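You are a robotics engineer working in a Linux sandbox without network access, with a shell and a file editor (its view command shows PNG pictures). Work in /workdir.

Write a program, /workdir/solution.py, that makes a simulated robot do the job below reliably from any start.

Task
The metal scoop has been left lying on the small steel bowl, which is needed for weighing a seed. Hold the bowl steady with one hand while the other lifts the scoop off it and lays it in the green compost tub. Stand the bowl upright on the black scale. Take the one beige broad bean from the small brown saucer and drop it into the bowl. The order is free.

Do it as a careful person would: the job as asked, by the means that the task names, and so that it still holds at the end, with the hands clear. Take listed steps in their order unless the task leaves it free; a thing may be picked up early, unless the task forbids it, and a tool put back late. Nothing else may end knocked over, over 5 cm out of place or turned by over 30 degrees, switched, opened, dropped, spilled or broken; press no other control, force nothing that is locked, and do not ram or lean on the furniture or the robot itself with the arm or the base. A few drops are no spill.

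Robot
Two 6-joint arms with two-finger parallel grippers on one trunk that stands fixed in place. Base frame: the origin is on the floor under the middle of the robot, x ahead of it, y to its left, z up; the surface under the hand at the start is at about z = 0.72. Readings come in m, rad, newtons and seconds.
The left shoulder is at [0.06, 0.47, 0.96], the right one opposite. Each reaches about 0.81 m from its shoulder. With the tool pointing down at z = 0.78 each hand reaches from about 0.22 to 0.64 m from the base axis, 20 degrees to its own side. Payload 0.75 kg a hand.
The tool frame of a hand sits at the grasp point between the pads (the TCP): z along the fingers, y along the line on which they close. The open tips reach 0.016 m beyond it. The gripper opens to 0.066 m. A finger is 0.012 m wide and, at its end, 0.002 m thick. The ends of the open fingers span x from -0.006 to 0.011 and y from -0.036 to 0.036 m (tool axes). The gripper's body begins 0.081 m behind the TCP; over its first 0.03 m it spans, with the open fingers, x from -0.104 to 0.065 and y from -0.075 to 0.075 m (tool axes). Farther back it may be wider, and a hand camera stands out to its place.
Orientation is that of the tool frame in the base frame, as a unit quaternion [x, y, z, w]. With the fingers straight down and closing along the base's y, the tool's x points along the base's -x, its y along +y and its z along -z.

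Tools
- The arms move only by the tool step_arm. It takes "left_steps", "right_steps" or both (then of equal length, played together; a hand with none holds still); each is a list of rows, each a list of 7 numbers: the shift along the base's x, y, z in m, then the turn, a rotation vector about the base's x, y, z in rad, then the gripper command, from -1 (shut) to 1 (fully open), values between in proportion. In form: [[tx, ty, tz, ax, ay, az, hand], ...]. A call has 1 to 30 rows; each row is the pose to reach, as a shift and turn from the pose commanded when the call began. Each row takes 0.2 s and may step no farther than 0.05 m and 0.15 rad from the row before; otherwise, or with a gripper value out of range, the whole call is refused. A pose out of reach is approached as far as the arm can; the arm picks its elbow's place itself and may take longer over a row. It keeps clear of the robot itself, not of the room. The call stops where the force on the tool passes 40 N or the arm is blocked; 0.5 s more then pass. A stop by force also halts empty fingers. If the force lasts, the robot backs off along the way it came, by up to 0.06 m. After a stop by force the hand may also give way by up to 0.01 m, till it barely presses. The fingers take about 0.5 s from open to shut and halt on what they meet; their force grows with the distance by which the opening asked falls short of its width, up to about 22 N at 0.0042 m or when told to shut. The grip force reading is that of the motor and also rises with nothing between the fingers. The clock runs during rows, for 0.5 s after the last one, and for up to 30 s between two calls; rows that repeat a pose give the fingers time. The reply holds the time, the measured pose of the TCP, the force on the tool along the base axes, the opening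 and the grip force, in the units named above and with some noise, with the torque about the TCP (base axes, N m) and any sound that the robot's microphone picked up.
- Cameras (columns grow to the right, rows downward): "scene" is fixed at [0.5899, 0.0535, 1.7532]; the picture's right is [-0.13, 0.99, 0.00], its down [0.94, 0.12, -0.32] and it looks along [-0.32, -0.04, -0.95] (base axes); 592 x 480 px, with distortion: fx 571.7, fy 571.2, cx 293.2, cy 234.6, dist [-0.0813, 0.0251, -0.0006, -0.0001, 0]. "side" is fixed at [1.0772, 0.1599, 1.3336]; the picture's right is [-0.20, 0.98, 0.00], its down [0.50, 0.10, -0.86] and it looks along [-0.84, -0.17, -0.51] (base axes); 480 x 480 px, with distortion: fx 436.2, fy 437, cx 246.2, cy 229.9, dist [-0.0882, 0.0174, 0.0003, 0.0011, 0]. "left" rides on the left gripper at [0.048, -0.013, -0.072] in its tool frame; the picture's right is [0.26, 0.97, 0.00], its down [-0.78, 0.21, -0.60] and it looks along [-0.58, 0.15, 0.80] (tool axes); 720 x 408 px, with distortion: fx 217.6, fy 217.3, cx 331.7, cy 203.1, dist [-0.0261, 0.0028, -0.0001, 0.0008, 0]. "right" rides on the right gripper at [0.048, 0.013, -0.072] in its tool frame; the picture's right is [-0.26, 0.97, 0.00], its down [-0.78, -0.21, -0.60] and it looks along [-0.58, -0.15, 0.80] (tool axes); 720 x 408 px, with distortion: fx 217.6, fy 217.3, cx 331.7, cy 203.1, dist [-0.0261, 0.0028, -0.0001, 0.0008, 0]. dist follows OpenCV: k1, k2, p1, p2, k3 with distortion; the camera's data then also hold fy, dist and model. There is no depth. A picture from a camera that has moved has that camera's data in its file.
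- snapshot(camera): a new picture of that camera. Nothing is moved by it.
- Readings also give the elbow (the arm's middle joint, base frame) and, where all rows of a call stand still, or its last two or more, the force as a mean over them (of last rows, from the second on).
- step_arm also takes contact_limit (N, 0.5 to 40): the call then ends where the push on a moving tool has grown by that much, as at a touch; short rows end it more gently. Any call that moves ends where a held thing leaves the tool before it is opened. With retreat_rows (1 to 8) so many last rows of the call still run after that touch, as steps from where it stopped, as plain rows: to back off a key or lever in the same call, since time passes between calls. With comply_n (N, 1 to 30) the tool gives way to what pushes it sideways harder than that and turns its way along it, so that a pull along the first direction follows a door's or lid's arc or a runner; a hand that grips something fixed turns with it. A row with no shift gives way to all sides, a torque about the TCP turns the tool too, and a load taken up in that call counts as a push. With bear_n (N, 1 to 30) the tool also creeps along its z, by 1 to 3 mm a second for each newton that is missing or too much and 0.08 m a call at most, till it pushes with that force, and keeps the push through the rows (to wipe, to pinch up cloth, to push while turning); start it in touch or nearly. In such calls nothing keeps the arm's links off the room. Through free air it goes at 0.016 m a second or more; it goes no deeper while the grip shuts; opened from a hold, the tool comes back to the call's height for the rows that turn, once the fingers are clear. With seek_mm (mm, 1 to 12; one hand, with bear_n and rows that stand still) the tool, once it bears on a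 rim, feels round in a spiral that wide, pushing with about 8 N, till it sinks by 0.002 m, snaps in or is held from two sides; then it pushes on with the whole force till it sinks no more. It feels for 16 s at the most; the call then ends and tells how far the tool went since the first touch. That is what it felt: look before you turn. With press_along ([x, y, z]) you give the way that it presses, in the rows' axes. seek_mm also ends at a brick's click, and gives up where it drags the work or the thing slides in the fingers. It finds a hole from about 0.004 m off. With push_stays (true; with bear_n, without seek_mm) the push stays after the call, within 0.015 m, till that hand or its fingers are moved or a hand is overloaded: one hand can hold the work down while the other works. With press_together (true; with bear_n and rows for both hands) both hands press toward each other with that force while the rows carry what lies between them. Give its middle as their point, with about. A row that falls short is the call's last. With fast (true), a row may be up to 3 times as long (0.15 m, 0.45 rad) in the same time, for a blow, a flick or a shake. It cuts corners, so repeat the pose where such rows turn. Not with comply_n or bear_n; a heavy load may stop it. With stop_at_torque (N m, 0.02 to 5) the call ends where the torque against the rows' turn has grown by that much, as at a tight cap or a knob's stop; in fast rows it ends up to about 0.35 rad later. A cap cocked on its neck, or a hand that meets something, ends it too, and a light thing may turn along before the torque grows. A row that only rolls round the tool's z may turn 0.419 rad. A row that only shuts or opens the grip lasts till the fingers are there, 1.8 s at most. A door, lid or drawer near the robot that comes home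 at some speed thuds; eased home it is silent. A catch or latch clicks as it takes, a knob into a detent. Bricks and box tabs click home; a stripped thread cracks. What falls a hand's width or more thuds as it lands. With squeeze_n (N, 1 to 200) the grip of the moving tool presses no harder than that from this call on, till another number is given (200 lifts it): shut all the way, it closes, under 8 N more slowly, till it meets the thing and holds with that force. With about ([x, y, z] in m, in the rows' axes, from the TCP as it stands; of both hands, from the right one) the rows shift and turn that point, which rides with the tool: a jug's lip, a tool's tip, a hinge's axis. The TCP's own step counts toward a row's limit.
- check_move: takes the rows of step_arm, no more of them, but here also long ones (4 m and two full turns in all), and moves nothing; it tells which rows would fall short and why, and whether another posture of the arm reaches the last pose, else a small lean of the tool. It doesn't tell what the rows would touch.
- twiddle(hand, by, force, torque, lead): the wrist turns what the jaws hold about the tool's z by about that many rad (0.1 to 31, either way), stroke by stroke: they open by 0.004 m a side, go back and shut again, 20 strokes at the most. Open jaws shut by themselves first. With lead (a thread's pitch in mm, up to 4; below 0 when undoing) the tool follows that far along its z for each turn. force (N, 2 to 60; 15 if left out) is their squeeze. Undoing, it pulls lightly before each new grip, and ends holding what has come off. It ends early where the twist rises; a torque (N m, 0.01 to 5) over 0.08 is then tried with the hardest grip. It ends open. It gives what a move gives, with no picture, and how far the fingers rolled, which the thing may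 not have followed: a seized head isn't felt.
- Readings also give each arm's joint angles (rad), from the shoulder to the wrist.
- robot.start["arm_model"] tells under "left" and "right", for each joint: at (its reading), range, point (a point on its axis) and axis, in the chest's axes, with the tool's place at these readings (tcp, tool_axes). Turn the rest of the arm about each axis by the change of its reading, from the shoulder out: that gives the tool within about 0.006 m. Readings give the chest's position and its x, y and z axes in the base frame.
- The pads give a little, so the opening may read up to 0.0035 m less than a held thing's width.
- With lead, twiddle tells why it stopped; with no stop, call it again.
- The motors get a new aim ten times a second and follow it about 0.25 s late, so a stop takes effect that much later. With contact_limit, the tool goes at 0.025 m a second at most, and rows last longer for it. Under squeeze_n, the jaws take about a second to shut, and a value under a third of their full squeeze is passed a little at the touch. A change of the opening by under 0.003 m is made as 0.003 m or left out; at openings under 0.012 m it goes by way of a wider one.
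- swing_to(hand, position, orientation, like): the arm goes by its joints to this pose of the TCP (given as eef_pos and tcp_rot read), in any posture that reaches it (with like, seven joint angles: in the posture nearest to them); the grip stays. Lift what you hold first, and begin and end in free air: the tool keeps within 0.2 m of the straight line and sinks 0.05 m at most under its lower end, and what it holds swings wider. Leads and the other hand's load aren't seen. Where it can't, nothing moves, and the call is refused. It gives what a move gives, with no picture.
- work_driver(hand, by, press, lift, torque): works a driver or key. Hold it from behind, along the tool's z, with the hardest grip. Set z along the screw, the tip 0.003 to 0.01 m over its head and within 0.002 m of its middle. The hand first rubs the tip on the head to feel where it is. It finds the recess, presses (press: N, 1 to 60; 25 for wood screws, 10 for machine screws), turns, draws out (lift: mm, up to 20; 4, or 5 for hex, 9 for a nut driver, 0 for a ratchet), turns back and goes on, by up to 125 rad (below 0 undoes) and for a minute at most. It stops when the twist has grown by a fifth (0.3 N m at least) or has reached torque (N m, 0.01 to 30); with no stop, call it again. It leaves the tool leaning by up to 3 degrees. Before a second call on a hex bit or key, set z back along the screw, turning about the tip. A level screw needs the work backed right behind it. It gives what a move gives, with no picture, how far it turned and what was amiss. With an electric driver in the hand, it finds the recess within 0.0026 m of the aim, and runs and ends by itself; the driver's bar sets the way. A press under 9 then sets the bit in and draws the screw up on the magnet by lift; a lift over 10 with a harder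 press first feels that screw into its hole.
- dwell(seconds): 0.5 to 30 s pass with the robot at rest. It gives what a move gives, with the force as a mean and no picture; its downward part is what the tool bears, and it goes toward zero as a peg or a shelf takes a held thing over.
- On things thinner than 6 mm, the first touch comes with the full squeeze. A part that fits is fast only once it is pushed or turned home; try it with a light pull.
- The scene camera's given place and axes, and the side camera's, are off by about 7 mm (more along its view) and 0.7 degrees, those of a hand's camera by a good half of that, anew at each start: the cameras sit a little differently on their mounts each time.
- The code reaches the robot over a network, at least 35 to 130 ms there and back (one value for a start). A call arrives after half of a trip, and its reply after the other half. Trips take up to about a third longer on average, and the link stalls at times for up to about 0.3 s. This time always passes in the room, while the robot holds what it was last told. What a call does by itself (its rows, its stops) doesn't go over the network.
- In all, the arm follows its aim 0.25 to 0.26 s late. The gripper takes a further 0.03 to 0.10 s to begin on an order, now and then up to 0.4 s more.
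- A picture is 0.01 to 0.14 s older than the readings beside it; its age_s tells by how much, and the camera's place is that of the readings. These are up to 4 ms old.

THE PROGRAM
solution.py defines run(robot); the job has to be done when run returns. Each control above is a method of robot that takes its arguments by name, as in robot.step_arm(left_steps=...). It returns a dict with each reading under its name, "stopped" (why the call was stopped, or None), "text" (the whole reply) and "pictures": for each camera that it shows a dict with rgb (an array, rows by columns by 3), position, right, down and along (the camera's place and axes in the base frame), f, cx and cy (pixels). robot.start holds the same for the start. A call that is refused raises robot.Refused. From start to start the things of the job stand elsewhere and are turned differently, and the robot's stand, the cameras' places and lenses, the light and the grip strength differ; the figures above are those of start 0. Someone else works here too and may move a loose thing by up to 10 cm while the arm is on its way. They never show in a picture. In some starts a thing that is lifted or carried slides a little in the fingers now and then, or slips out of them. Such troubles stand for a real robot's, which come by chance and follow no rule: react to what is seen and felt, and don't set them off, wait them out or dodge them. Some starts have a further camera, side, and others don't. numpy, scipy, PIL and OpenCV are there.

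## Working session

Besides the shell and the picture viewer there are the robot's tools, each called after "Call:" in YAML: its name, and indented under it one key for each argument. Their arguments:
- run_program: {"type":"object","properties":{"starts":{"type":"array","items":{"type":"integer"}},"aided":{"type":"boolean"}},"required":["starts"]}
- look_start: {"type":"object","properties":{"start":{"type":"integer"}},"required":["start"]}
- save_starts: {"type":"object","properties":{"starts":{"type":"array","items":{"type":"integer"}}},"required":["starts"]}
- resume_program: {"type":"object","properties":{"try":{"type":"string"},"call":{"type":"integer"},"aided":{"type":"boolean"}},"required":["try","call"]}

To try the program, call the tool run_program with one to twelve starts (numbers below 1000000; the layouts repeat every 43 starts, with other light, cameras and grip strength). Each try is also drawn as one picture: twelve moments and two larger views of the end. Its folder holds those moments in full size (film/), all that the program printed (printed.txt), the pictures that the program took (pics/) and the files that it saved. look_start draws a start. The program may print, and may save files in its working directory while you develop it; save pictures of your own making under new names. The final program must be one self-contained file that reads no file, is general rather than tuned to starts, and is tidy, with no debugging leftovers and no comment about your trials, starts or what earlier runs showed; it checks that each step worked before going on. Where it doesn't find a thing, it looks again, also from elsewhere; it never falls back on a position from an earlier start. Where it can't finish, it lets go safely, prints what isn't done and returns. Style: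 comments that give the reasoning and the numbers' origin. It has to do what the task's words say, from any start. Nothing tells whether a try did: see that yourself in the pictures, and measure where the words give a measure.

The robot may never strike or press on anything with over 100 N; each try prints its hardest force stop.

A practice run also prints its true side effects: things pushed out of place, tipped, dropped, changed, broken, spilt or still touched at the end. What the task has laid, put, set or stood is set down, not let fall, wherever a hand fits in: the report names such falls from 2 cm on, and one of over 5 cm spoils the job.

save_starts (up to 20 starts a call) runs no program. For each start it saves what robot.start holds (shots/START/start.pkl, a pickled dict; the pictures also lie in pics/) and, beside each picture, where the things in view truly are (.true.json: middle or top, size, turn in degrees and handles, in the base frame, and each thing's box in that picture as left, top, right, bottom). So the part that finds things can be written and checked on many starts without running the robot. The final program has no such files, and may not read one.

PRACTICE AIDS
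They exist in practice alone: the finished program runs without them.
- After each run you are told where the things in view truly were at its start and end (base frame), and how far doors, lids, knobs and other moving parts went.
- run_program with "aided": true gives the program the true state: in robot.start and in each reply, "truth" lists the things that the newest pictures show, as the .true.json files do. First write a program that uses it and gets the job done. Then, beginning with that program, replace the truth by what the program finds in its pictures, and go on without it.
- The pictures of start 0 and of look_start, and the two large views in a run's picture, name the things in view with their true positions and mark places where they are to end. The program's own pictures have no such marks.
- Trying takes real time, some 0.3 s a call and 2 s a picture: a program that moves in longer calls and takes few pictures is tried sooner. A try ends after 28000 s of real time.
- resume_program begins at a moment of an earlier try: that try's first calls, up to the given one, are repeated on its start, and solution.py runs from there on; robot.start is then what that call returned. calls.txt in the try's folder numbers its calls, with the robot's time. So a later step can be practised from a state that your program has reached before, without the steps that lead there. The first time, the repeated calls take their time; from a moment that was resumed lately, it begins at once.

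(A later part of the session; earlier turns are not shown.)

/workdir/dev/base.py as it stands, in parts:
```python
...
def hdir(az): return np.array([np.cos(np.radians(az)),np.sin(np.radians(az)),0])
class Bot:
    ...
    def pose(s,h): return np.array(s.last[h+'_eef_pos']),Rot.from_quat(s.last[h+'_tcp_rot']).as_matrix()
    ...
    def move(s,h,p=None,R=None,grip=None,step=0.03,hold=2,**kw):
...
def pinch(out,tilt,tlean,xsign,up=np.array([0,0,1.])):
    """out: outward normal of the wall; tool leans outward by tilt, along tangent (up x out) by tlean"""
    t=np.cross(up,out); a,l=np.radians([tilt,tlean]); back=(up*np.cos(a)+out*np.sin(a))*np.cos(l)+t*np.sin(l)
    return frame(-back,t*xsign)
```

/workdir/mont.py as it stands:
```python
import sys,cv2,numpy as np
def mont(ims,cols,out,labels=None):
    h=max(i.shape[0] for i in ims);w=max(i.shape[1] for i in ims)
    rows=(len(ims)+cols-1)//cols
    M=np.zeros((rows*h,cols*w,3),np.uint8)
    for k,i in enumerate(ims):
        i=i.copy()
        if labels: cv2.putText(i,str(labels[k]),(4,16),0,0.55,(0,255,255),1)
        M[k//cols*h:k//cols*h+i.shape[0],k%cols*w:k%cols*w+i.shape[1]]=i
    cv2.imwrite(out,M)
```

Call:
run_program:
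  starts: [1,4,11,12,18,20,25,27,28,29]
  aided: true

```text
start 1: the program ran to its end; ended at 58 s after 61 calls; force stops 0; side effects: none; picture: runs/006_start1/film.png
truly, at the start (base frame, m): weighing dish middle [0.455, 0.05, 0.743], turned -90.0 degrees; compost scoop middle [0.455, 0.041, 0.778], turned -89.0 degrees; compost tub middle [0.407, 0.356, 0.765], turned -1.0 degrees; seed scale pan top [0.443, -0.2, 0.738], turned -90.0 degrees; broad bean seed middle [0.33, -0.05, 0.727], turned -90.0 degrees; bean saucer middle [0.33, -0.05, 0.73], turned -90.0 degrees; comfrey leaves middle [0.671, 0.316, 0.861], turned to 0.0 degrees (shut 0.0, open 75.0); comfrey leaves middle [0.666, 0.361, 0.871], turned to 0.2 degrees (shut 0.0, open 75.0); seed scale middle [0.425, -0.2, 0.729], turned -90.0 degrees; seed scale tare button middle [0.339, -0.255, 0.739], slid to -0.0 (shut 0.0, open 0.002); comfrey leaves middle [0.657, 0.46, 0.88], turned to 0.6 degrees (shut 0.0, open 75.0); comfrey plant middle [0.672, 0.334, 0.769], turned -93.0 degrees; tansy leaves middle [0.69, 0.082, 0.844], turned to -0.0 degrees (shut 0.0, open 75.0); comfrey leaves middle [0.691, 0.435, 0.872], turned to -0.3 degrees (shut 0.0, open 75.0); tansy leaves middle [0.675, 0.03, 0.842], turned to 0.3 degrees (shut 0.0, open 75.0); wire card holder middle [0.687, -0.28, 0.983], turned -90.0 degrees
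truly, at the end (base frame, m): weighing dish middle [0.455, 0.05, 0.743], turned -90.0 degrees; compost scoop middle [0.455, 0.041, 0.778], turned -89.0 degrees; compost tub middle [0.407, 0.356, 0.765], turned -1.0 degrees; seed scale pan top [0.443, -0.2, 0.738], turned -90.0 degrees; broad bean seed middle [0.33, -0.05, 0.727], turned -90.0 degrees; tansy leaves middle [0.675, 0.03, 0.842], turned to 0.3 degrees (shut 0.0, open 75.0); tansy leaves middle [0.69, 0.082, 0.844], turned to -0.0 degrees (shut 0.0, open 75.0); seed scale middle [0.425, -0.2, 0.729], turned -90.0 degrees; bean saucer middle [0.33, -0.05, 0.73], turned -90.0 degrees; tansy plant middle [0.688, 0.057, 0.766], turned -93.0 degrees; seed scale tare button middle [0.339, -0.255, 0.739], slid to -0.0 (shut 0.0, open 0.002); tansy leaves middle [0.716, -0.039, 0.831], turned to 0.0 degrees (shut 0.0, open 75.0); tansy plant middle [0.718, -0.069, 0.766], turned -86.0 degrees; tansy leaves middle [0.715, -0.091, 0.844], turned to 0.1 degrees (shut 0.0, open 75.0); tansy leaves middle [0.787, 0.059, 0.856], turned to 0.3 degrees (shut 0.0, open 75.0); comfrey leaves middle [0.671, 0.316, 0.861], turned to 0.0 degrees (shut 0.0, open 75.0)
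truly, parts that move: comfrey leaves turns from 0 (shut) to 75 (open) degrees: 0 at the start, 0 to 0.2 on the way, 0 at the end; seed scale tare button slides from 0 (shut) to 2 (open) mm: -0 at the start, -0 to -0 on the way, -0 at the end; comfrey leaves turns from 0 (shut) to 75 (open) degrees: 0.6 at the start, -0.3 to 0.6 on the way, -0.3 at the end; tansy leaves turns from 0 (shut) to 75 (open) degrees: -0 at the start, -0 to 0.3 on the way, -0 at the end; tansy leaves turns from 0 (shut) to 75 (open) degrees: 0.1 at the start, 0 to 0.1 on the way, 0.1 at the end; comfrey leaves turns from 0 (shut) to 75 (open) degrees: 0.1 at the start, 0.1 to 0.1 on the way, 0.1 at the end; tansy leaves turns from 0 (shut) to 75 (open) degrees: 0.1 at the start, 0.1 to 0.3 on the way, 0.3 at the end; tagetes leaves turns from 0 (shut) to 75 (open) degrees: 0.1 at the start, 0.1 to 0.1 on the way, 0.1 at the end

start 4: the program ran to its end; ended at 63 s after 61 calls; force stops 0; side effects: none; picture: runs/006_start4/film.png
truly, at the start (base frame, m): weighing dish middle [0.455, -0.05, 0.743], turned -90.0 degrees; compost scoop middle [0.455, -0.06, 0.778], turned -89.0 degrees; compost tub middle [0.358, 0.307, 0.765], turned -178.0 degrees; seed scale pan top [0.443, -0.3, 0.738], turned -90.0 degrees; broad bean seed middle [0.33, -0.15, 0.727], turned -90.0 degrees; bean saucer middle [0.33, -0.15, 0.73], turned -90.0 degrees; seed scale middle [0.425, -0.3, 0.729], turned -90.0 degrees; seed scale tare button middle [0.339, -0.355, 0.739], slid to -0.0 (shut 0.0, open 0.002); comfrey leaves middle [0.671, 0.216, 0.861], turned to 0.0 degrees (shut 0.0, open 75.0); comfrey leaves middle [0.666, 0.261, 0.871], turned to 0.2 degrees (shut 0.0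, open 75.0); wire card holder middle [0.687, -0.38, 0.983], turned -90.0 degrees; tansy leaves middle [0.69, -0.018, 0.844], turned to -0.0 degrees (shut 0.0, open 75.0); tansy leaves middle [0.674, -0.07, 0.842], turned to 0.3 degrees (shut 0.0, open 75.0); comfrey leaves middle [0.657, 0.36, 0.88], turned to 0.6 degrees (shut 0.0, open 75.0); comfrey plant middle [0.672, 0.234, 0.769], turned -93.0 degrees; comfrey leaves middle [0.691, 0.335, 0.872], turned to -0.3 degrees (shut 0.0, open 75.0)
truly, at the end (base frame, m): weighing dish middle [0.455, -0.05, 0.743], turned -90.0 degrees; compost scoop middle [0.455, -0.06, 0.778], turned -89.0 degrees; compost tub middle [0.358, 0.307, 0.765], turned -178.0 degrees; seed scale pan top [0.443, -0.3, 0.738], turned -90.0 degrees; broad bean seed middle [0.33, -0.15, 0.727], turned -90.0 degrees; tansy leaves middle [0.674, -0.07, 0.842], turned to 0.3 degrees (shut 0.0, open 75.0); tansy leaves middle [0.69, -0.018, 0.844], turned to -0.0 degrees (shut 0.0, open 75.0); bean saucer middle [0.33, -0.15, 0.73], turned -90.0 degrees; seed scale middle [0.425, -0.3, 0.729], turned -90.0 degrees; tansy plant middle [0.688, -0.043, 0.766], turned -93.0 degrees; seed scale tare button middle [0.339, -0.355, 0.739], slid to -0.0 (shut 0.0, open 0.002); tansy leaves middle [0.716, -0.139, 0.831], turned to 0.0 degrees (shut 0.0, open 75.0); tansy plant middle [0.718, -0.169, 0.766], turned -86.0 degrees; tansy leaves middle [0.715, -0.191, 0.844], turned to 0.1 degrees (shut 0.0, open 75.0); comfrey leaves middle [0.671, 0.216, 0.861], turned to 0.0 degrees (shut 0.0, open 75.0); tansy leaves middle [0.787, -0.041, 0.856], turned to 0.3 degrees (shut 0.0, open 75.0)
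truly, parts that move: seed scale tare button slides from 0 (shut) to 2 (open) mm: -0 at the start, -0 to -0 on the way, -0 at the end; comfrey leaves turns from 0 (shut) to 75 (open) degrees: 0 at the start, 0 to 0.2 on the way, 0.2 at the end; tansy leaves turns from 0 (shut) to 75 (open) degrees: -0 at the start, -0 to 0.3 on the way, -0 at the end; comfrey leaves turns from 0 (shut) to 75 (open) degrees: 0.6 at the start, -0.3 to 0.6 on the way, 0.6 at the end; tansy leaves turns from 0 (shut) to 75 (open) degrees: 0.1 at the start, 0 to 0.1 on the way, 0.1 at the end; tagetes leaves turns from 0 (shut) to 75 (open) degrees: 0.1 at the start, 0.1 to 0.1 on the way, 0.1 at the end; comfrey leaves turns from 0 (shut) to 75 (open) degrees: 0 at the start, 0 to 0 on the way, 0 at the end; tansy leaves turns from 0 (shut) to 75 (open) degrees: 0.3 at the start, 0.3 to 0.3 on the way, 0.3 at the end

start 11: the program ran to its end; ended at 60 s after 60 calls; force stops 0; side effects: none; picture: runs/006_start11/film.png
truly, at the start (base frame, m): weighing dish middle [0.405, 0.0, 0.743], turned -90.0 degrees; compost scoop middle [0.405, -0.01, 0.778], turned -89.0 degrees; compost tub middle [0.327, 0.401, 0.765], turned 101.0 degrees; seed scale pan top [0.393, -0.25, 0.738], turned -90.0 degrees; broad bean seed middle [0.28, -0.1, 0.727], turned -90.0 degrees; bean saucer middle [0.28, -0.1, 0.73], turned -90.0 degrees; seed scale middle [0.375, -0.25, 0.729], turned -90.0 degrees; seed scale tare button middle [0.289, -0.305, 0.739], slid to -0.0 (shut 0.0, open 0.002); comfrey leaves middle [0.621, 0.266, 0.861], turned to 0.0 degrees (shut 0.0, open 75.0); tansy leaves middle [0.64, 0.032, 0.844], turned to -0.0 degrees (shut 0.0, open 75.0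); tansy leaves middle [0.625, -0.02, 0.842], turned to 0.3 degrees (shut 0.0, open 75.0); comfrey leaves middle [0.616, 0.311, 0.871], turned to 0.2 degrees (shut 0.0, open 75.0); wire card holder middle [0.637, -0.33, 0.983], turned -90.0 degrees; tansy leaves middle [0.665, -0.141, 0.844], turned to 0.1 degrees (shut 0.0, open 75.0); tansy leaves middle [0.666, -0.089, 0.831], turned to 0.0 degrees (shut 0.0, open 75.0); tansy plant middle [0.638, 0.007, 0.766], turned -93.0 degrees
truly, at the end (base frame, m): weighing dish middle [0.405, 0.0, 0.743], turned -90.0 degrees; compost scoop middle [0.405, -0.01, 0.778], turned -89.0 degrees; compost tub middle [0.327, 0.401, 0.765], turned 101.0 degrees; seed scale pan top [0.393, -0.25, 0.738], turned -90.0 degrees; broad bean seed middle [0.28, -0.1, 0.727], turned -90.0 degrees; tansy leaves middle [0.625, -0.02, 0.842], turned to 0.3 degrees (shut 0.0, open 75.0); tansy leaves middle [0.64, 0.032, 0.844], turned to -0.0 degrees (shut 0.0, open 75.0); bean saucer middle [0.28, -0.1, 0.73], turned -90.0 degrees; tansy plant middle [0.638, 0.007, 0.766], turned -93.0 degrees; seed scale middle [0.375, -0.25, 0.729], turned -90.0 degrees; seed scale tare button middle [0.289, -0.305, 0.739], slid to -0.0 (shut 0.0, open 0.002); tansy leaves middle [0.666, -0.089, 0.831], turned to 0.0 degrees (shut 0.0, open 75.0); tansy plant middle [0.668, -0.119, 0.766], turned -86.0 degrees; tansy leaves middle [0.665, -0.141, 0.844], turned to 0.1 degrees (shut 0.0, open 75.0); tansy leaves middle [0.737, 0.009, 0.856], turned to 0.3 degrees (shut 0.0, open 75.0); comfrey leaves middle [0.621, 0.266, 0.861], turned to 0.0 degrees (shut 0.0, open 75.0)
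truly, parts that move: seed scale tare button slides from 0 (shut) to 2 (open) mm: -0 at the start, -0 to -0 on the way, -0 at the end; comfrey leaves turns from 0 (shut) to 75 (open) degrees: 0 at the start, 0 to 0.2 on the way, 0.2 at the end; tansy leaves turns from 0 (shut) to 75 (open) degrees: -0 at the start, -0 to 0.3 on the way, -0 at the end; tansy leaves turns from 0 (shut) to 75 (open) degrees: 0.1 at the start, 0 to 0.1 on the way, 0.1 at the end; comfrey leaves turns from 0 (shut) to 75 (open) degrees: 0.6 at the start, -0.3 to 0.6 on the way, -0.3 at the end; tagetes leaves turns from 0 (shut) to 75 (open) degrees: 0.1 at the start, 0.1 to 0.1 on the way, 0.1 at the end; tansy leaves turns from 0 (shut) to 75 (open) degrees: 0.3 at the start, 0.3 to 0.3 on the way, 0.3 at the end; comfrey leaves turns from 0 (shut) to 75 (open) degrees: 0 at the start, 0 to 0 on the way, 0 at the end

start 12: the program ran to its end; ended at 62 s after 65 calls; force stops 0; side effects: none; picture: runs/006_start12/film.png
truly, at the start (base frame, m): weighing dish middle [0.355, 0.0, 0.743], turned -90.0 degrees; compost scoop middle [0.355, -0.009, 0.778], turned -89.0 degrees; compost tub middle [0.313, 0.313, 0.765], turned 85.0 degrees; seed scale pan top [0.343, -0.25, 0.738], turned -90.0 degrees; broad bean seed middle [0.23, -0.1, 0.727], turned -90.0 degrees; wire card holder middle [0.587, -0.33, 0.983], turned -90.0 degrees; seed scale middle [0.325, -0.25, 0.729], turned -90.0 degrees; tansy leaves middle [0.615, -0.141, 0.844], turned to 0.1 degrees (shut 0.0, open 75.0); tansy leaves middle [0.575, -0.02, 0.842], turned to 0.3 degrees (shut 0.0, open 75.0); seed scale tare button middle [0.239, -0.305, 0.739], slid to -0.0 (shut 0.0, open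 0.002); tansy leaves middle [0.616, -0.088, 0.831], turned to 0.0 degrees (shut 0.0, open 75.0); bean saucer middle [0.23, -0.1, 0.73], turned -90.0 degrees; tansy plant middle [0.618, -0.119, 0.766], turned -86.0 degrees; tansy leaves middle [0.59, 0.033, 0.844], turned to -0.0 degrees (shut 0.0, open 75.0); tagetes leaves middle [0.619, -0.439, 0.882], turned to 0.1 degrees (shut 0.0, open 75.0); tansy leaves middle [0.701, -0.08, 0.873], turned to 0.4 degrees (shut 0.0, open 75.0)
truly, at the end (base frame, m): weighing dish middle [0.355, 0.0, 0.743], turned -90.0 degrees; compost scoop middle [0.355, -0.009, 0.778], turned -89.0 degrees; compost tub middle [0.313, 0.313, 0.765], turned 85.0 degrees; seed scale pan top [0.343, -0.25, 0.738], turned -90.0 degrees; broad bean seed middle [0.23, -0.1, 0.727], turned -90.0 degrees; tansy leaves middle [0.575, -0.02, 0.842], turned to 0.3 degrees (shut 0.0, open 75.0); tansy leaves middle [0.59, 0.033, 0.844], turned to -0.0 degrees (shut 0.0, open 75.0); tansy plant middle [0.588, 0.008, 0.766], turned -93.0 degrees; seed scale middle [0.325, -0.25, 0.729], turned -90.0 degrees; bean saucer middle [0.23, -0.1, 0.73], turned -90.0 degrees; seed scale tare button middle [0.239, -0.305, 0.739], slid to -0.0 (shut 0.0, open 0.002); tansy leaves middle [0.616, -0.088, 0.831], turned to 0.0 degrees (shut 0.0, open 75.0); tansy plant middle [0.618, -0.119, 0.766], turned -86.0 degrees; tansy leaves middle [0.615, -0.141, 0.844], turned to 0.1 degrees (shut 0.0, open 75.0); tansy leaves middle [0.687, 0.009, 0.856], turned to 0.3 degrees (shut 0.0, open 75.0); comfrey leaves middle [0.571, 0.266, 0.861], turned to 0.0 degrees (shut 0.0, open 75.0)
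truly, parts that move: tansy leaves turns from 0 (shut) to 75 (open) degrees: 0.1 at the start, 0 to 0.1 on the way, 0.1 at the end; tansy leaves turns from 0 (shut) to 75 (open) degrees: 0.3 at the start, -0 to 0.3 on the way, -0 at the end; seed scale tare button slides from 0 (shut) to 2 (open) mm: -0 at the start, -0 to -0 on the way, -0 at the end; tagetes leaves turns from 0 (shut) to 75 (open) degrees: 0.1 at the start, 0.1 to 0.1 on the way, 0.1 at the end; tansy leaves turns from 0 (shut) to 75 (open) degrees: 0.4 at the start, 0.4 to 0.4 on the way, 0.4 at the end; comfrey leaves turns from 0 (shut) to 75 (open) degrees: 0.6 at the start, -0.3 to 0.6 on the way, -0.3 at the end; comfrey leaves turns from 0 (shut) to 75 (open) degrees: 0.2 at the start, 0 to 0.2 on the way, 0 at the end; tansy leaves turns from 0 (shut) to 75 (open) degrees: 0.1 at the start, 0.1 to 0.3 on the way, 0.3 at the end

start 18: the program ran to its end; ended at 49 s after 50 calls; force stops 0; side effects: none; picture: runs/006_start18/film.png
truly, at the start (base frame, m): weighing dish middle [0.405, 0.05, 0.743], turned -90.0 degrees; compost scoop middle [0.405, 0.04, 0.778], turned -89.0 degrees; compost tub middle [0.327, 0.302, 0.765], turned 2.0 degrees; seed scale pan top [0.393, -0.2, 0.738], turned -90.0 degrees; broad bean seed middle [0.28, -0.05, 0.727], turned -90.0 degrees; bean saucer middle [0.28, -0.05, 0.73], turned -90.0 degrees; seed scale middle [0.375, -0.2, 0.729], turned -90.0 degrees; seed scale tare button middle [0.289, -0.255, 0.739], slid to -0.0 (shut 0.0, open 0.002); comfrey leaves middle [0.621, 0.316, 0.861], turned to 0.0 degrees (shut 0.0, open 75.0); tansy leaves middle [0.64, 0.082, 0.844], turned to -0.0 degrees (shut 0.0, open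 75.0); tansy leaves middle [0.625, 0.03, 0.842], turned to 0.3 degrees (shut 0.0, open 75.0); comfrey leaves middle [0.616, 0.361, 0.871], turned to 0.2 degrees (shut 0.0, open 75.0); wire card holder middle [0.637, -0.28, 0.983], turned -90.0 degrees; tansy leaves middle [0.665, -0.091, 0.844], turned to 0.1 degrees (shut 0.0, open 75.0)
truly, at the end (base frame, m): weighing dish middle [0.405, 0.05, 0.743], turned -90.0 degrees; compost scoop middle [0.405, 0.04, 0.778], turned -89.0 degrees; compost tub middle [0.327, 0.302, 0.765], turned 2.0 degrees; seed scale pan top [0.393, -0.2, 0.738], turned -90.0 degrees; broad bean seed middle [0.28, -0.05, 0.727], turned -90.0 degrees; tansy leaves middle [0.625, 0.03, 0.842], turned to 0.3 degrees (shut 0.0, open 75.0); tansy leaves middle [0.64, 0.082, 0.844], turned to -0.0 degrees (shut 0.0, open 75.0); bean saucer middle [0.28, -0.05, 0.73], turned -90.0 degrees; tansy plant middle [0.638, 0.057, 0.766], turned -93.0 degrees; seed scale middle [0.375, -0.2, 0.729], turned -90.0 degrees; seed scale tare button middle [0.289, -0.255, 0.739], slid to -0.0 (shut 0.0, open 0.002); tansy leaves middle [0.666, -0.039, 0.831], turned to 0.0 degrees (shut 0.0, open 75.0); tansy plant middle [0.668, -0.069, 0.766], turned -86.0 degrees; tansy leaves middle [0.665, -0.091, 0.844], turned to 0.1 degrees (shut 0.0, open 75.0); tansy leaves middle [0.737, 0.059, 0.856], turned to 0.3 degrees (shut 0.0, open 75.0); comfrey leaves middle [0.621, 0.316, 0.861], turned to 0.0 degrees (shut 0.0, open 75.0)
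truly, parts that move: seed scale tare button slides from 0 (shut) to 2 (open) mm: -0 at the start, -0 to -0 on the way, -0 at the end; comfrey leaves turns from 0 (shut) to 75 (open) degrees: 0 at the start, 0 to 0.2 on the way, 0 at the end; tansy leaves turns from 0 (shut) to 75 (open) degrees: -0 at the start, -0 to 0.3 on the way, -0 at the end; tansy leaves turns from 0 (shut) to 75 (open) degrees: 0.1 at the start, 0 to 0.1 on the way, 0.1 at the end; comfrey leaves turns from 0 (shut) to 75 (open) degrees: 0.6 at the start, -0.3 to 0.6 on the way, 0.6 at the end; tagetes leaves turns from 0 (shut) to 75 (open) degrees: 0.1 at the start, 0.1 to 0.1 on the way, 0.1 at the end; tagetes leaves turns from 0 (shut) to 75 (open) degrees: -0 at the start, -0 to -0 on the way, -0 at the end; tansy leaves turns from 0 (shut) to 75 (open) degrees: -0 at the start, -0 to 0.3 on the way, 0.3 at the end

start 20: the program ran to its end; ended at 59 s after 60 calls; force stops 0; side effects: none; picture: runs/006_start20/film.png
truly, at the start (base frame, m): weighing dish middle [0.355, -0.001, 0.743], turned -90.0 degrees; compost scoop middle [0.355, -0.01, 0.778], turned -89.0 degrees; compost tub middle [0.262, 0.31, 0.77], turned -8.0 degrees; seed scale pan top [0.343, -0.25, 0.738], turned -90.0 degrees; broad bean seed middle [0.23, -0.1, 0.727], turned -90.0 degrees; seed scale tare button middle [0.239, -0.305, 0.739], slid to -0.0 (shut 0.0, open 0.002); seed scale middle [0.325, -0.25, 0.729], turned -90.0 degrees; comfrey leaves middle [0.557, 0.41, 0.88], turned to 0.6 degrees (shut 0.0, open 75.0); comfrey leaves middle [0.566, 0.311, 0.871], turned to 0.2 degrees (shut 0.0, open 75.0); withered leaf middle [0.258, 0.823, 0.729], turned 50.0 degrees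; comfrey leaves middle [0.591, 0.385, 0.872], turned to -0.3 degrees (shut 0.0, open 75.0); bean saucer middle [0.23, -0.1, 0.73], turned -90.0 degrees; comfrey plant middle [0.58, 0.401, 0.769], turned -87.0 degrees; tagetes leaves middle [0.615, -0.536, 0.88], turned to -0.0 degrees (shut 0.0, open 75.0); tagetes leaves middle [0.619, -0.44, 0.882], turned to 0.1 degrees (shut 0.0, open 75.0); comfrey leaves middle [0.571, 0.266, 0.861], turned to 0.0 degrees (shut 0.0, open 75.0)
truly, at the end (base frame, m): weighing dish middle [0.355, -0.001, 0.743], turned -90.0 degrees; compost scoop middle [0.355, -0.01, 0.778], turned -89.0 degrees; compost tub middle [0.264, 0.307, 0.767], turned -10.0 degrees; seed scale pan top [0.343, -0.25, 0.738], turned -90.0 degrees; broad bean seed middle [0.23, -0.1, 0.727], turned -90.0 degrees; tansy leaves middle [0.575, -0.02, 0.842], turned to 0.3 degrees (shut 0.0, open 75.0); tansy leaves middle [0.59, 0.032, 0.844], turned to -0.0 degrees (shut 0.0, open 75.0); bean saucer middle [0.23, -0.1, 0.73], turned -90.0 degrees; seed scale middle [0.325, -0.25, 0.729], turned -90.0 degrees; tansy plant middle [0.588, 0.007, 0.766], turned -93.0 degrees; seed scale tare button middle [0.239, -0.305, 0.739], slid to -0.0 (shut 0.0, open 0.002); tansy leaves middle [0.616, -0.089, 0.831], turned to 0.0 degrees (shut 0.0, open 75.0); tansy leaves middle [0.615, -0.141, 0.844], turned to 0.1 degrees (shut 0.0, open 75.0); tansy plant middle [0.618, -0.12, 0.766], turned -86.0 degrees; tansy leaves middle [0.687, 0.008, 0.856], turned to 0.3 degrees (shut 0.0, open 75.0); tansy crate middle [0.681, -0.049, 0.778], turned -92.0 degrees
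truly, parts that move: seed scale tare button slides from 0 (shut) to 2 (open) mm: -0 at the start, -0 to -0 on the way, -0 at the end; comfrey leaves turns from 0 (shut) to 75 (open) degrees: 0.6 at the start, -0.3 to 0.6 on the way, 0.6 at the end; comfrey leaves turns from 0 (shut) to 75 (open) degrees: 0.2 at the start, 0 to 0.2 on the way, 0 at the end; tagetes leaves turns from 0 (shut) to 75 (open) degrees: -0 at the start, -0 to -0 on the way, -0 at the end; tagetes leaves turns from 0 (shut) to 75 (open) degrees: 0.1 at the start, 0.1 to 0.1 on the way, 0.1 at the end; tagetes leaves turns from 0 (shut) to 75 (open) degrees: 0.1 at the start, 0.1 to 0.1 on the way, 0.1 at the end; tansy leaves turns from 0 (shut) to 75 (open) degrees: 0.1 at the start, 0 to 0.1 on the way, 0.1 at the end; tansy leaves turns from 0 (shut) to 75 (open) degrees: 0.3 at the start, -0 to 0.3 on the way, -0 at the end

start 25: the program ran to its end; ended at 62 s after 66 calls; force stops 0; side effects: none; picture: runs/006_start25/film.png
truly, at the start (base frame, m): weighing dish middle [0.455, -0.05, 0.743], turned -90.0 degrees; compost scoop middle [0.455, -0.06, 0.778], turned -89.0 degrees; compost tub middle [0.347, 0.321, 0.765], turned 114.0 degrees; seed scale pan top [0.443, -0.3, 0.738], turned -90.0 degrees; broad bean seed middle [0.33, -0.15, 0.727], turned -90.0 degrees; seed scale middle [0.425, -0.3, 0.729], turned -90.0 degrees; seed scale tare button middle [0.339, -0.355, 0.739], slid to -0.0 (shut 0.0, open 0.002); bean saucer middle [0.33, -0.15, 0.73], turned -90.0 degrees; wire card holder middle [0.687, -0.38, 0.983], turned -90.0 degrees; tansy leaves middle [0.715, -0.191, 0.844], turned to 0.1 degrees (shut 0.0, open 75.0); comfrey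 leaves middle [0.671, 0.216, 0.861], turned to 0.0 degrees (shut 0.0, open 75.0); tansy leaves middle [0.674, -0.07, 0.842], turned to 0.3 degrees (shut 0.0, open 75.0); comfrey leaves middle [0.666, 0.261, 0.871], turned to 0.2 degrees (shut 0.0, open 75.0); tansy leaves middle [0.716, -0.139, 0.831], turned to 0.0 degrees (shut 0.0, open 75.0); tansy leaves middle [0.69, -0.018, 0.844], turned to -0.0 degrees (shut 0.0, open 75.0); tagetes leaves middle [0.719, -0.489, 0.882], turned to 0.1 degrees (shut 0.0, open 75.0)
truly, at the end (base frame, m): weighing dish middle [0.455, -0.05, 0.743], turned -90.0 degrees; compost scoop middle [0.455, -0.06, 0.778], turned -89.0 degrees; compost tub middle [0.347, 0.321, 0.765], turned 114.0 degrees; seed scale pan top [0.443, -0.3, 0.738], turned -90.0 degrees; broad bean seed middle [0.33, -0.15, 0.727], turned -90.0 degrees; tansy leaves middle [0.674, -0.07, 0.842], turned to 0.3 degrees (shut 0.0, open 75.0); tansy leaves middle [0.69, -0.018, 0.844], turned to -0.0 degrees (shut 0.0, open 75.0); tansy plant middle [0.688, -0.043, 0.766], turned -93.0 degrees; bean saucer middle [0.33, -0.15, 0.73], turned -90.0 degrees; seed scale middle [0.425, -0.3, 0.729], turned -90.0 degrees; seed scale tare button middle [0.339, -0.355, 0.739], slid to -0.0 (shut 0.0, open 0.002); tansy leaves middle [0.716, -0.139, 0.831], turned to 0.0 degrees (shut 0.0, open 75.0); tansy plant middle [0.718, -0.169, 0.766], turned -86.0 degrees; tansy leaves middle [0.715, -0.191, 0.844], turned to 0.1 degrees (shut 0.0, open 75.0); comfrey leaves middle [0.671, 0.216, 0.861], turned to 0.0 degrees (shut 0.0, open 75.0); tansy leaves middle [0.787, -0.041, 0.856], turned to 0.3 degrees (shut 0.0, open 75.0)
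truly, parts that move: seed scale tare button slides from 0 (shut) to 2 (open) mm: -0 at the start, -0 to -0 on the way, -0 at the end; tansy leaves turns from 0 (shut) to 75 (open) degrees: 0.1 at the start, 0 to 0.1 on the way, 0.1 at the end; comfrey leaves turns from 0 (shut) to 75 (open) degrees: 0 at the start, 0 to 0.2 on the way, 0.2 at the end; tansy leaves turns from 0 (shut) to 75 (open) degrees: 0.3 at the start, -0 to 0.3 on the way, -0 at the end; tagetes leaves turns from 0 (shut) to 75 (open) degrees: 0.1 at the start, 0.1 to 0.1 on the way, 0.1 at the end; comfrey leaves turns from 0 (shut) to 75 (open) degrees: 0.6 at the start, -0.3 to 0.6 on the way, 0.6 at the end; comfrey leaves turns from 0 (shut) to 75 (open) degrees: 0 at the start, 0 to 0 on the way, 0 at the end; tansy leaves turns from 0 (shut) to 75 (open) degrees: 0.3 at the start, 0.3 to 0.3 on the way, 0.3 at the end

start 27: the program ran to its end; ended at 64 s after 65 calls; force stops 0; side effects: none; picture: runs/006_start27/film.png
truly, at the start (base frame, m): weighing dish middle [0.355, 0.0, 0.743], turned -90.0 degrees; compost scoop middle [0.355, -0.01, 0.778], turned -89.0 degrees; compost tub middle [0.304, 0.325, 0.765], turned -90.0 degrees; seed scale pan top [0.343, -0.25, 0.738], turned -90.0 degrees; broad bean seed middle [0.23, -0.1, 0.727], turned -90.0 degrees; tansy leaves middle [0.615, -0.141, 0.844], turned to 0.1 degrees (shut 0.0, open 75.0); seed scale middle [0.325, -0.25, 0.729], turned -90.0 degrees; tansy leaves middle [0.575, -0.02, 0.842], turned to 0.3 degrees (shut 0.0, open 75.0); wire card holder middle [0.587, -0.33, 0.983], turned -90.0 degrees; tansy leaves middle [0.616, -0.088, 0.831], turned to 0.0 degrees (shut 0.0, open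 75.0); bean saucer middle [0.23, -0.1, 0.73], turned -90.0 degrees; tansy leaves middle [0.59, 0.032, 0.844], turned to -0.0 degrees (shut 0.0, open 75.0); seed scale tare button middle [0.239, -0.305, 0.739], slid to -0.0 (shut 0.0, open 0.002); tansy plant middle [0.618, -0.119, 0.766], turned -86.0 degrees; comfrey leaves middle [0.571, 0.266, 0.861], turned to 0.0 degrees (shut 0.0, open 75.0); tansy plant middle [0.588, 0.007, 0.766], turned -93.0 degrees
truly, at the end (base frame, m): weighing dish middle [0.355, 0.0, 0.743], turned -90.0 degrees; compost scoop middle [0.355, -0.01, 0.778], turned -89.0 degrees; compost tub middle [0.304, 0.325, 0.765], turned -90.0 degrees; seed scale pan top [0.343, -0.25, 0.738], turned -90.0 degrees; broad bean seed middle [0.23, -0.1, 0.727], turned -90.0 degrees; tansy leaves middle [0.575, -0.02, 0.842], turned to 0.3 degrees (shut 0.0, open 75.0); tansy leaves middle [0.59, 0.032, 0.844], turned to -0.0 degrees (shut 0.0, open 75.0); tansy plant middle [0.588, 0.007, 0.766], turned -93.0 degrees; seed scale middle [0.325, -0.25, 0.729], turned -90.0 degrees; bean saucer middle [0.23, -0.1, 0.73], turned -90.0 degrees; seed scale tare button middle [0.239, -0.305, 0.739], slid to -0.0 (shut 0.0, open 0.002); tansy leaves middle [0.616, -0.088, 0.831], turned to 0.0 degrees (shut 0.0, open 75.0); tansy plant middle [0.618, -0.119, 0.766], turned -86.0 degrees; tansy leaves middle [0.615, -0.141, 0.844], turned to 0.1 degrees (shut 0.0, open 75.0); tansy leaves middle [0.687, 0.009, 0.856], turned to 0.3 degrees (shut 0.0, open 75.0); comfrey leaves middle [0.571, 0.266, 0.861], turned to 0.0 degrees (shut 0.0, open 75.0)
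truly, parts that move: tansy leaves turns from 0 (shut) to 75 (open) degrees: 0.1 at the start, 0 to 0.1 on the way, 0.1 at the end; tansy leaves turns from 0 (shut) to 75 (open) degrees: 0.3 at the start, -0 to 0.3 on the way, -0 at the end; seed scale tare button slides from 0 (shut) to 2 (open) mm: -0 at the start, -0 to -0 on the way, -0 at the end; comfrey leaves turns from 0 (shut) to 75 (open) degrees: 0 at the start, 0 to 0 on the way, 0 at the end; comfrey leaves turns from 0 (shut) to 75 (open) degrees: 0.6 at the start, -0.3 to 0.6 on the way, -0.3 at the end; comfrey leaves turns from 0 (shut) to 75 (open) degrees: 0.2 at the start, 0 to 0.2 on the way, 0 at the end; tagetes leaves turns from 0 (shut) to 75 (open) degrees: 0.1 at the start, 0.1 to 0.1 on the way, 0.1 at the end; tansy leaves turns from 0 (shut) to 75 (open) degrees: 0.1 at the start, 0.1 to 0.3 on the way, 0.3 at the end

start 28: the program ran to its end; ended at 39 s after 42 calls; force stops 0; side effects: none; picture: runs/006_start28/film.png
truly, at the start (base frame, m): weighing dish middle [0.405, -0.05, 0.743], turned -90.0 degrees; compost scoop middle [0.405, -0.059, 0.778], turned -89.0 degrees; compost tub middle [0.361, 0.288, 0.765], turned -72.0 degrees; seed scale pan top [0.393, -0.3, 0.738], turned -90.0 degrees; broad bean seed middle [0.28, -0.15, 0.727], turned -90.0 degrees; seed scale middle [0.375, -0.3, 0.729], turned -90.0 degrees; wire card holder middle [0.637, -0.38, 0.983], turned -90.0 degrees; seed scale tare button middle [0.289, -0.355, 0.739], slid to -0.0 (shut 0.0, open 0.002); tansy leaves middle [0.665, -0.191, 0.844], turned to 0.1 degrees (shut 0.0, open 75.0); bean saucer middle [0.28, -0.15, 0.73], turned -90.0 degrees; comfrey leaves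 middle [0.621, 0.216, 0.861], turned to 0.0 degrees (shut 0.0, open 75.0); comfrey leaves middle [0.616, 0.261, 0.871], turned to 0.2 degrees (shut 0.0, open 75.0); tansy leaves middle [0.666, -0.139, 0.831], turned to 0.0 degrees (shut 0.0, open 75.0); tansy leaves middle [0.624, -0.07, 0.842], turned to 0.3 degrees (shut 0.0, open 75.0); tagetes leaves middle [0.669, -0.489, 0.882], turned to 0.1 degrees (shut 0.0, open 75.0); tansy leaves middle [0.64, -0.018, 0.844], turned to -0.0 degrees (shut 0.0, open 75.0)
truly, at the end (base frame, m): weighing dish middle [0.405, -0.05, 0.743], turned -90.0 degrees; compost scoop middle [0.405, -0.059, 0.778], turned -89.0 degrees; compost tub middle [0.361, 0.288, 0.765], turned -72.0 degrees; seed scale pan top [0.393, -0.3, 0.738], turned -90.0 degrees; broad bean seed middle [0.28, -0.15, 0.727], turned -90.0 degrees; tansy leaves middle [0.624, -0.07, 0.842], turned to 0.3 degrees (shut 0.0, open 75.0); tansy leaves middle [0.64, -0.018, 0.844], turned to -0.0 degrees (shut 0.0, open 75.0); tansy plant middle [0.638, -0.043, 0.766], turned -93.0 degrees; bean saucer middle [0.28, -0.15, 0.73], turned -90.0 degrees; seed scale middle [0.375, -0.3, 0.729], turned -90.0 degrees; seed scale tare button middle [0.289, -0.355, 0.739], slid to -0.0 (shut 0.0, open 0.002); tansy leaves middle [0.666, -0.139, 0.831], turned to 0.0 degrees (shut 0.0, open 75.0); tansy plant middle [0.668, -0.169, 0.766], turned -86.0 degrees; tansy leaves middle [0.665, -0.191, 0.844], turned to 0.1 degrees (shut 0.0, open 75.0); comfrey leaves middle [0.621, 0.216, 0.861], turned to 0.0 degrees (shut 0.0, open 75.0); tansy leaves middle [0.737, -0.041, 0.856], turned to 0.3 degrees (shut 0.0, open 75.0)
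truly, parts that move: seed scale tare button slides from 0 (shut) to 2 (open) mm: -0 at the start, -0 to -0 on the way, -0 at the end; tansy leaves turns from 0 (shut) to 75 (open) degrees: 0.1 at the start, 0 to 0.1 on the way, 0.1 at the end; comfrey leaves turns from 0 (shut) to 75 (open) degrees: 0 at the start, 0 to 0.2 on the way, 0.2 at the end; tansy leaves turns from 0 (shut) to 75 (open) degrees: 0.3 at the start, -0 to 0.3 on the way, -0 at the end; tagetes leaves turns from 0 (shut) to 75 (open) degrees: 0.1 at the start, 0.1 to 0.1 on the way, 0.1 at the end; comfrey leaves turns from 0 (shut) to 75 (open) degrees: 0.6 at the start, -0.3 to 0.6 on the way, -0.3 at the end; tansy leaves turns from 0 (shut) to 75 (open) degrees: 0.1 at the start, 0.1 to 0.3 on the way, 0.3 at the end; tansy leaves turns from 0 (shut) to 75 (open) degrees: 0.3 at the start, 0.3 to 0.3 on the way, 0.3 at the end

start 29: the program ran to its end; ended at 65 s after 66 calls; force stops 0; side effects: none; picture: runs/006_start29/film.png
truly, at the start (base frame, m): weighing dish middle [0.405, 0.0, 0.743], turned -90.0 degrees; compost scoop middle [0.405, -0.01, 0.778], turned -89.0 degrees; compost tub middle [0.29, 0.363, 0.765], turned -82.0 degrees; seed scale pan top [0.393, -0.25, 0.738], turned -90.0 degrees; broad bean seed middle [0.28, -0.1, 0.727], turned -90.0 degrees; bean saucer middle [0.28, -0.1, 0.73], turned -90.0 degrees; comfrey leaves middle [0.621, 0.266, 0.861], turned to 0.0 degrees (shut 0.0, open 75.0); comfrey leaves middle [0.616, 0.311, 0.871], turned to 0.2 degrees (shut 0.0, open 75.0); seed scale middle [0.375, -0.25, 0.729], turned -90.0 degrees; seed scale tare button middle [0.289, -0.305, 0.739], slid to -0.0 (shut 0.0,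 open 0.002); tansy leaves middle [0.64, 0.032, 0.844], turned to -0.0 degrees (shut 0.0, open 75.0); comfrey leaves middle [0.607, 0.41, 0.88], turned to 0.6 degrees (shut 0.0, open 75.0); comfrey plant middle [0.622, 0.284, 0.769], turned -93.0 degrees; comfrey leaves middle [0.641, 0.385, 0.872], turned to -0.3 degrees (shut 0.0, open 75.0); tansy leaves middle [0.625, -0.02, 0.842], turned to 0.3 degrees (shut 0.0, open 75.0); wire card holder middle [0.637, -0.33, 0.983], turned -90.0 degrees
truly, at the end (base frame, m): weighing dish middle [0.405, 0.0, 0.743], turned -90.0 degrees; compost scoop middle [0.405, -0.01, 0.778], turned -89.0 degrees; compost tub middle [0.29, 0.363, 0.765], turned -82.0 degrees; seed scale pan top [0.393, -0.25, 0.738], turned -90.0 degrees; broad bean seed middle [0.28, -0.1, 0.727], turned -90.0 degrees; tansy leaves middle [0.625, -0.02, 0.842], turned to 0.3 degrees (shut 0.0, open 75.0); tansy leaves middle [0.64, 0.032, 0.844], turned to -0.0 degrees (shut 0.0, open 75.0); tansy plant middle [0.638, 0.007, 0.766], turned -93.0 degrees; bean saucer middle [0.28, -0.1, 0.73], turned -90.0 degrees; seed scale middle [0.375, -0.25, 0.729], turned -90.0 degrees; seed scale tare button middle [0.289, -0.305, 0.739], slid to -0.0 (shut 0.0, open 0.002); tansy leaves middle [0.666, -0.089, 0.831], turned to 0.0 degrees (shut 0.0, open 75.0); tansy plant middle [0.668, -0.119, 0.766], turned -86.0 degrees; tansy leaves middle [0.665, -0.141, 0.844], turned to 0.1 degrees (shut 0.0, open 75.0); tansy leaves middle [0.737, 0.009, 0.856], turned to 0.3 degrees (shut 0.0, open 75.0); comfrey leaves middle [0.621, 0.266, 0.861], turned to 0.0 degrees (shut 0.0, open 75.0)
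truly, parts that move: comfrey leaves turns from 0 (shut) to 75 (open) degrees: 0 at the start, 0 to 0.2 on the way, 0.2 at the end; seed scale tare button slides from 0 (shut) to 2 (open) mm: -0 at the start, -0 to -0 on the way, -0 at the end; tansy leaves turns from 0 (shut) to 75 (open) degrees: -0 at the start, -0 to 0.3 on the way, -0 at the end; comfrey leaves turns from 0 (shut) to 75 (open) degrees: 0.6 at the start, -0.3 to 0.6 on the way, 0.6 at the end; tansy leaves turns from 0 (shut) to 75 (open) degrees: 0.1 at the start, 0 to 0.1 on the way, 0.1 at the end; tagetes leaves turns from 0 (shut) to 75 (open) degrees: 0.1 at the start, 0.1 to 0.1 on the way, 0.1 at the end; comfrey leaves turns from 0 (shut) to 75 (open) degrees: 0 at the start, 0 to 0 on the way, 0 at the end; tansy leaves turns from 0 (shut) to 75 (open) degrees: 0.3 at the start, 0.3 to 0.3 on the way, 0.3 at the end
```

```bash
cd /workdir
grep -h "\[.*,.*\]" runs/006_start{1,12,25}/notes.txt | cut -c1-90 | head -18; python3 -c "
import pickle,numpy as np
from mont import *
ims=[];lab=[]
for s in (1,12,25,29):
    L=pickle.load(open(f'runs/006_start{s}/log.pkl','rb'))
    for l in L:
        if l['tag'] in('tub','scale','bean15','bean4','bowl0.14','bowl0.07','scoop0.13','scoop0.06'):
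            ims.append(cv2.resize(l['pic']['rgb'][:300,40:680,::-1],(448,210),interpolation=cv2.INTER_AREA)); lab.append(f'{s} '+l['tag'])
mont(ims,4,'v/a.png',lab)
"
```

```text
('right', [np.float64(3.5), np.float64(1.7), np.float64(1.7), np.float64(2.7), np.float64(
('right', [np.float64(10.3), np.float64(1.6), np.float64(1.6), np.float64(1.6), np.float64
('right', [np.float64(17.0), np.float64(5.1), np.float64(3.0), np.float64(2.9), np.float64
('right', [np.float64(10.7), np.float64(0.3)], None)
('left', [np.float64(4.9), np.float64(2.0), np.float64(7.9), np.float64(6.1), np.float64(5
('left', [np.float64(7.4), np.float64(7.7), np.float64(5.6), np.float64(2.1), np.float64(2
('right', [np.float64(5.5), np.float64(1.2), np.float64(2.2), np.float64(2.3), np.float64(
('right', [np.float64(7.5), np.float64(1.1), np.float64(1.4), np.float64(1.3), np.float64(
('right', [np.float64(5.9), np.float64(1.3), np.float64(3.9), np.float64(3.5), np.float64(
('right', [np.float64(17.9), np.float64(0.8), np.float64(1.3), np.float64(1.6), np.float64
('left', [np.float64(4.1), np.float64(1.2), np.float64(1.3), np.float64(4.6), np.float64(4
('left', [np.float64(15.0), np.float64(1.3), np.float64(2.7), np.float64(3.0), np.float64(
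('right', [np.float64(5.4), np.float64(1.2), np.float64(2.3), np.float64(3.4), np.float64(
('right', [np.float64(7.2), np.float64(1.2), np.float64(1.5), np.float64(1.9), np.float64(
('right', [np.float64(4.8), np.float64(2.6), np.float64(1.4), np.float64(2.3), np.float64(
('right', [np.float64(9.9), np.float64(4.2), np.float64(2.3), np.float64(2.0), np.float64(
('left', [np.float64(1.9), np.float64(2.4), np.float64(3.0), np.float64(3.7), np.float64(6
('left', [np.float64(18.1), np.float64(0.9), np.float64(1.1), np.float64(1.1), np.float64(
```

View /workdir/v/a.png

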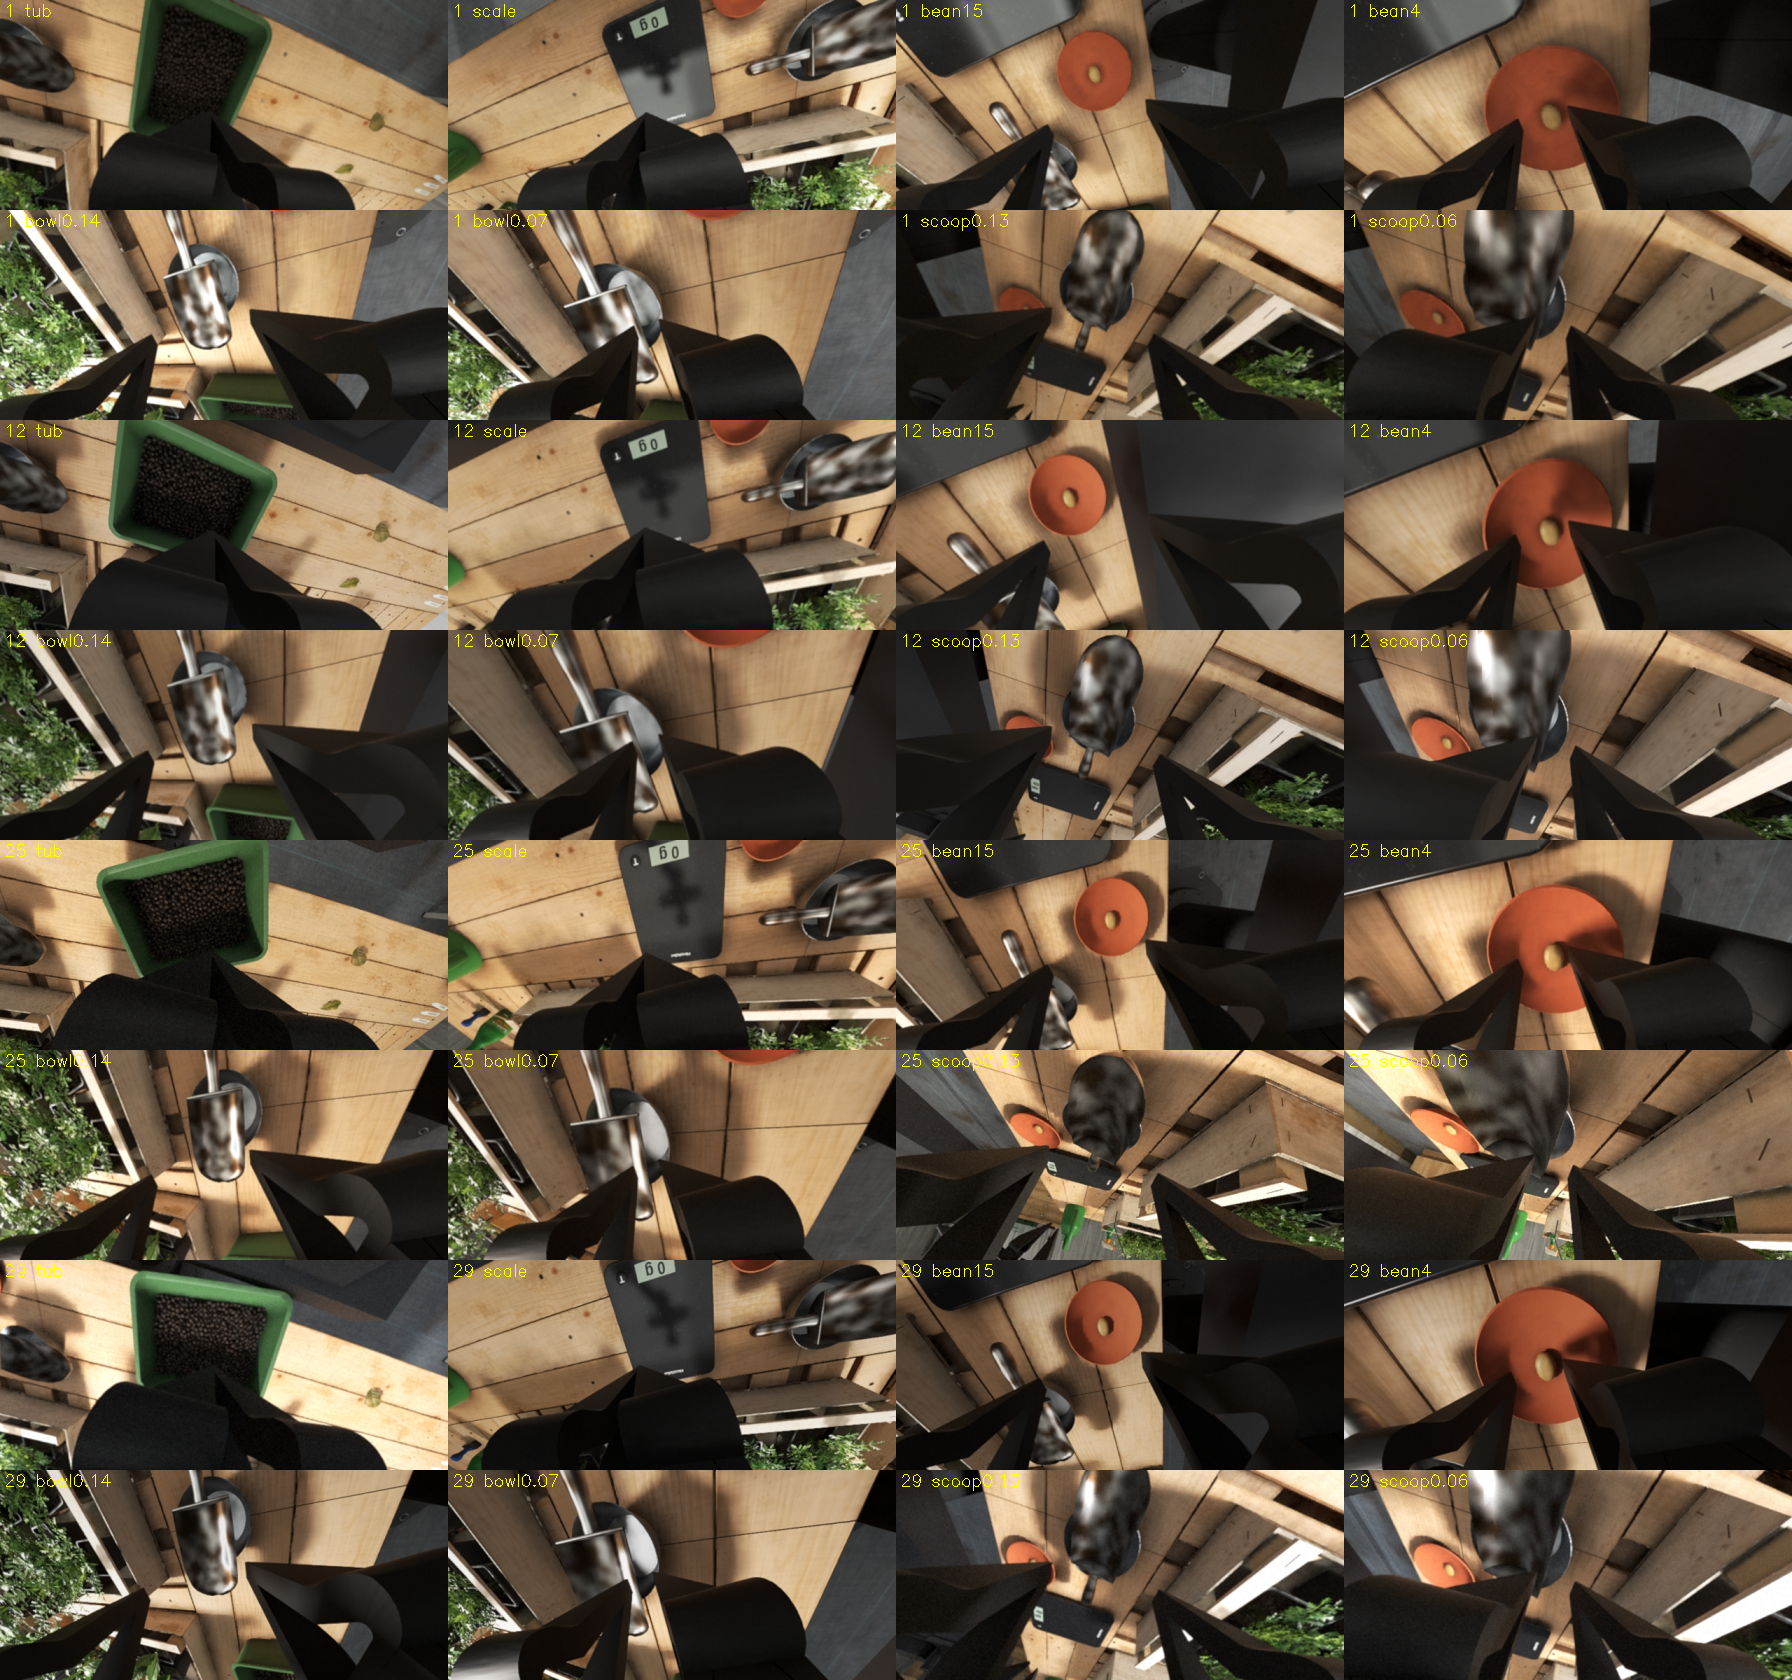

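```bash
cd /workdir; cat > dev/e4.py <<'E'
import io,contextlib
def run(robot):
    b=Bot(robot); out=[]
    with contextlib.redirect_stdout(io.StringIO()):
        b.move('left',[0.29,0.33,1.05])
        R=pinch(hdir(180),20,0,1); p=np.array([0.38,0,0.86])
        def mv(q,tag,Q=R,**k):
            b.move('right',q,Q,**k); out.append((tag,np.array(q),Q,*b.pose('right'),b.last['right_joint angles'],b.last['right_force'],b.last['t']))
        mv(p,'start')
        for ax in range(3):
            for d in list(range(2,11,2))+list(range(8,-11,-2))+list(range(-8,1,2)):
                mv(p+np.eye(3)[ax]*d/1000,f'ax{ax}',hold=1)
        b.last=robot.dwell(seconds=3); out.append(('dwell',p,R,*b.pose('right'),b.last['right_joint angles'],b.last['right_force'],b.last['t']))
        rng=np.random.default_rng(0)
        for k in range(25): mv(p+rng.normal(size=3)*0.012,'rand',hold=1)
    pickle.dump((out,robot.start['arm_model']),open('fr.pkl','wb'))
E
cat dev/base.py dev/e4.py > solution.py
```

```text
(no output)
```

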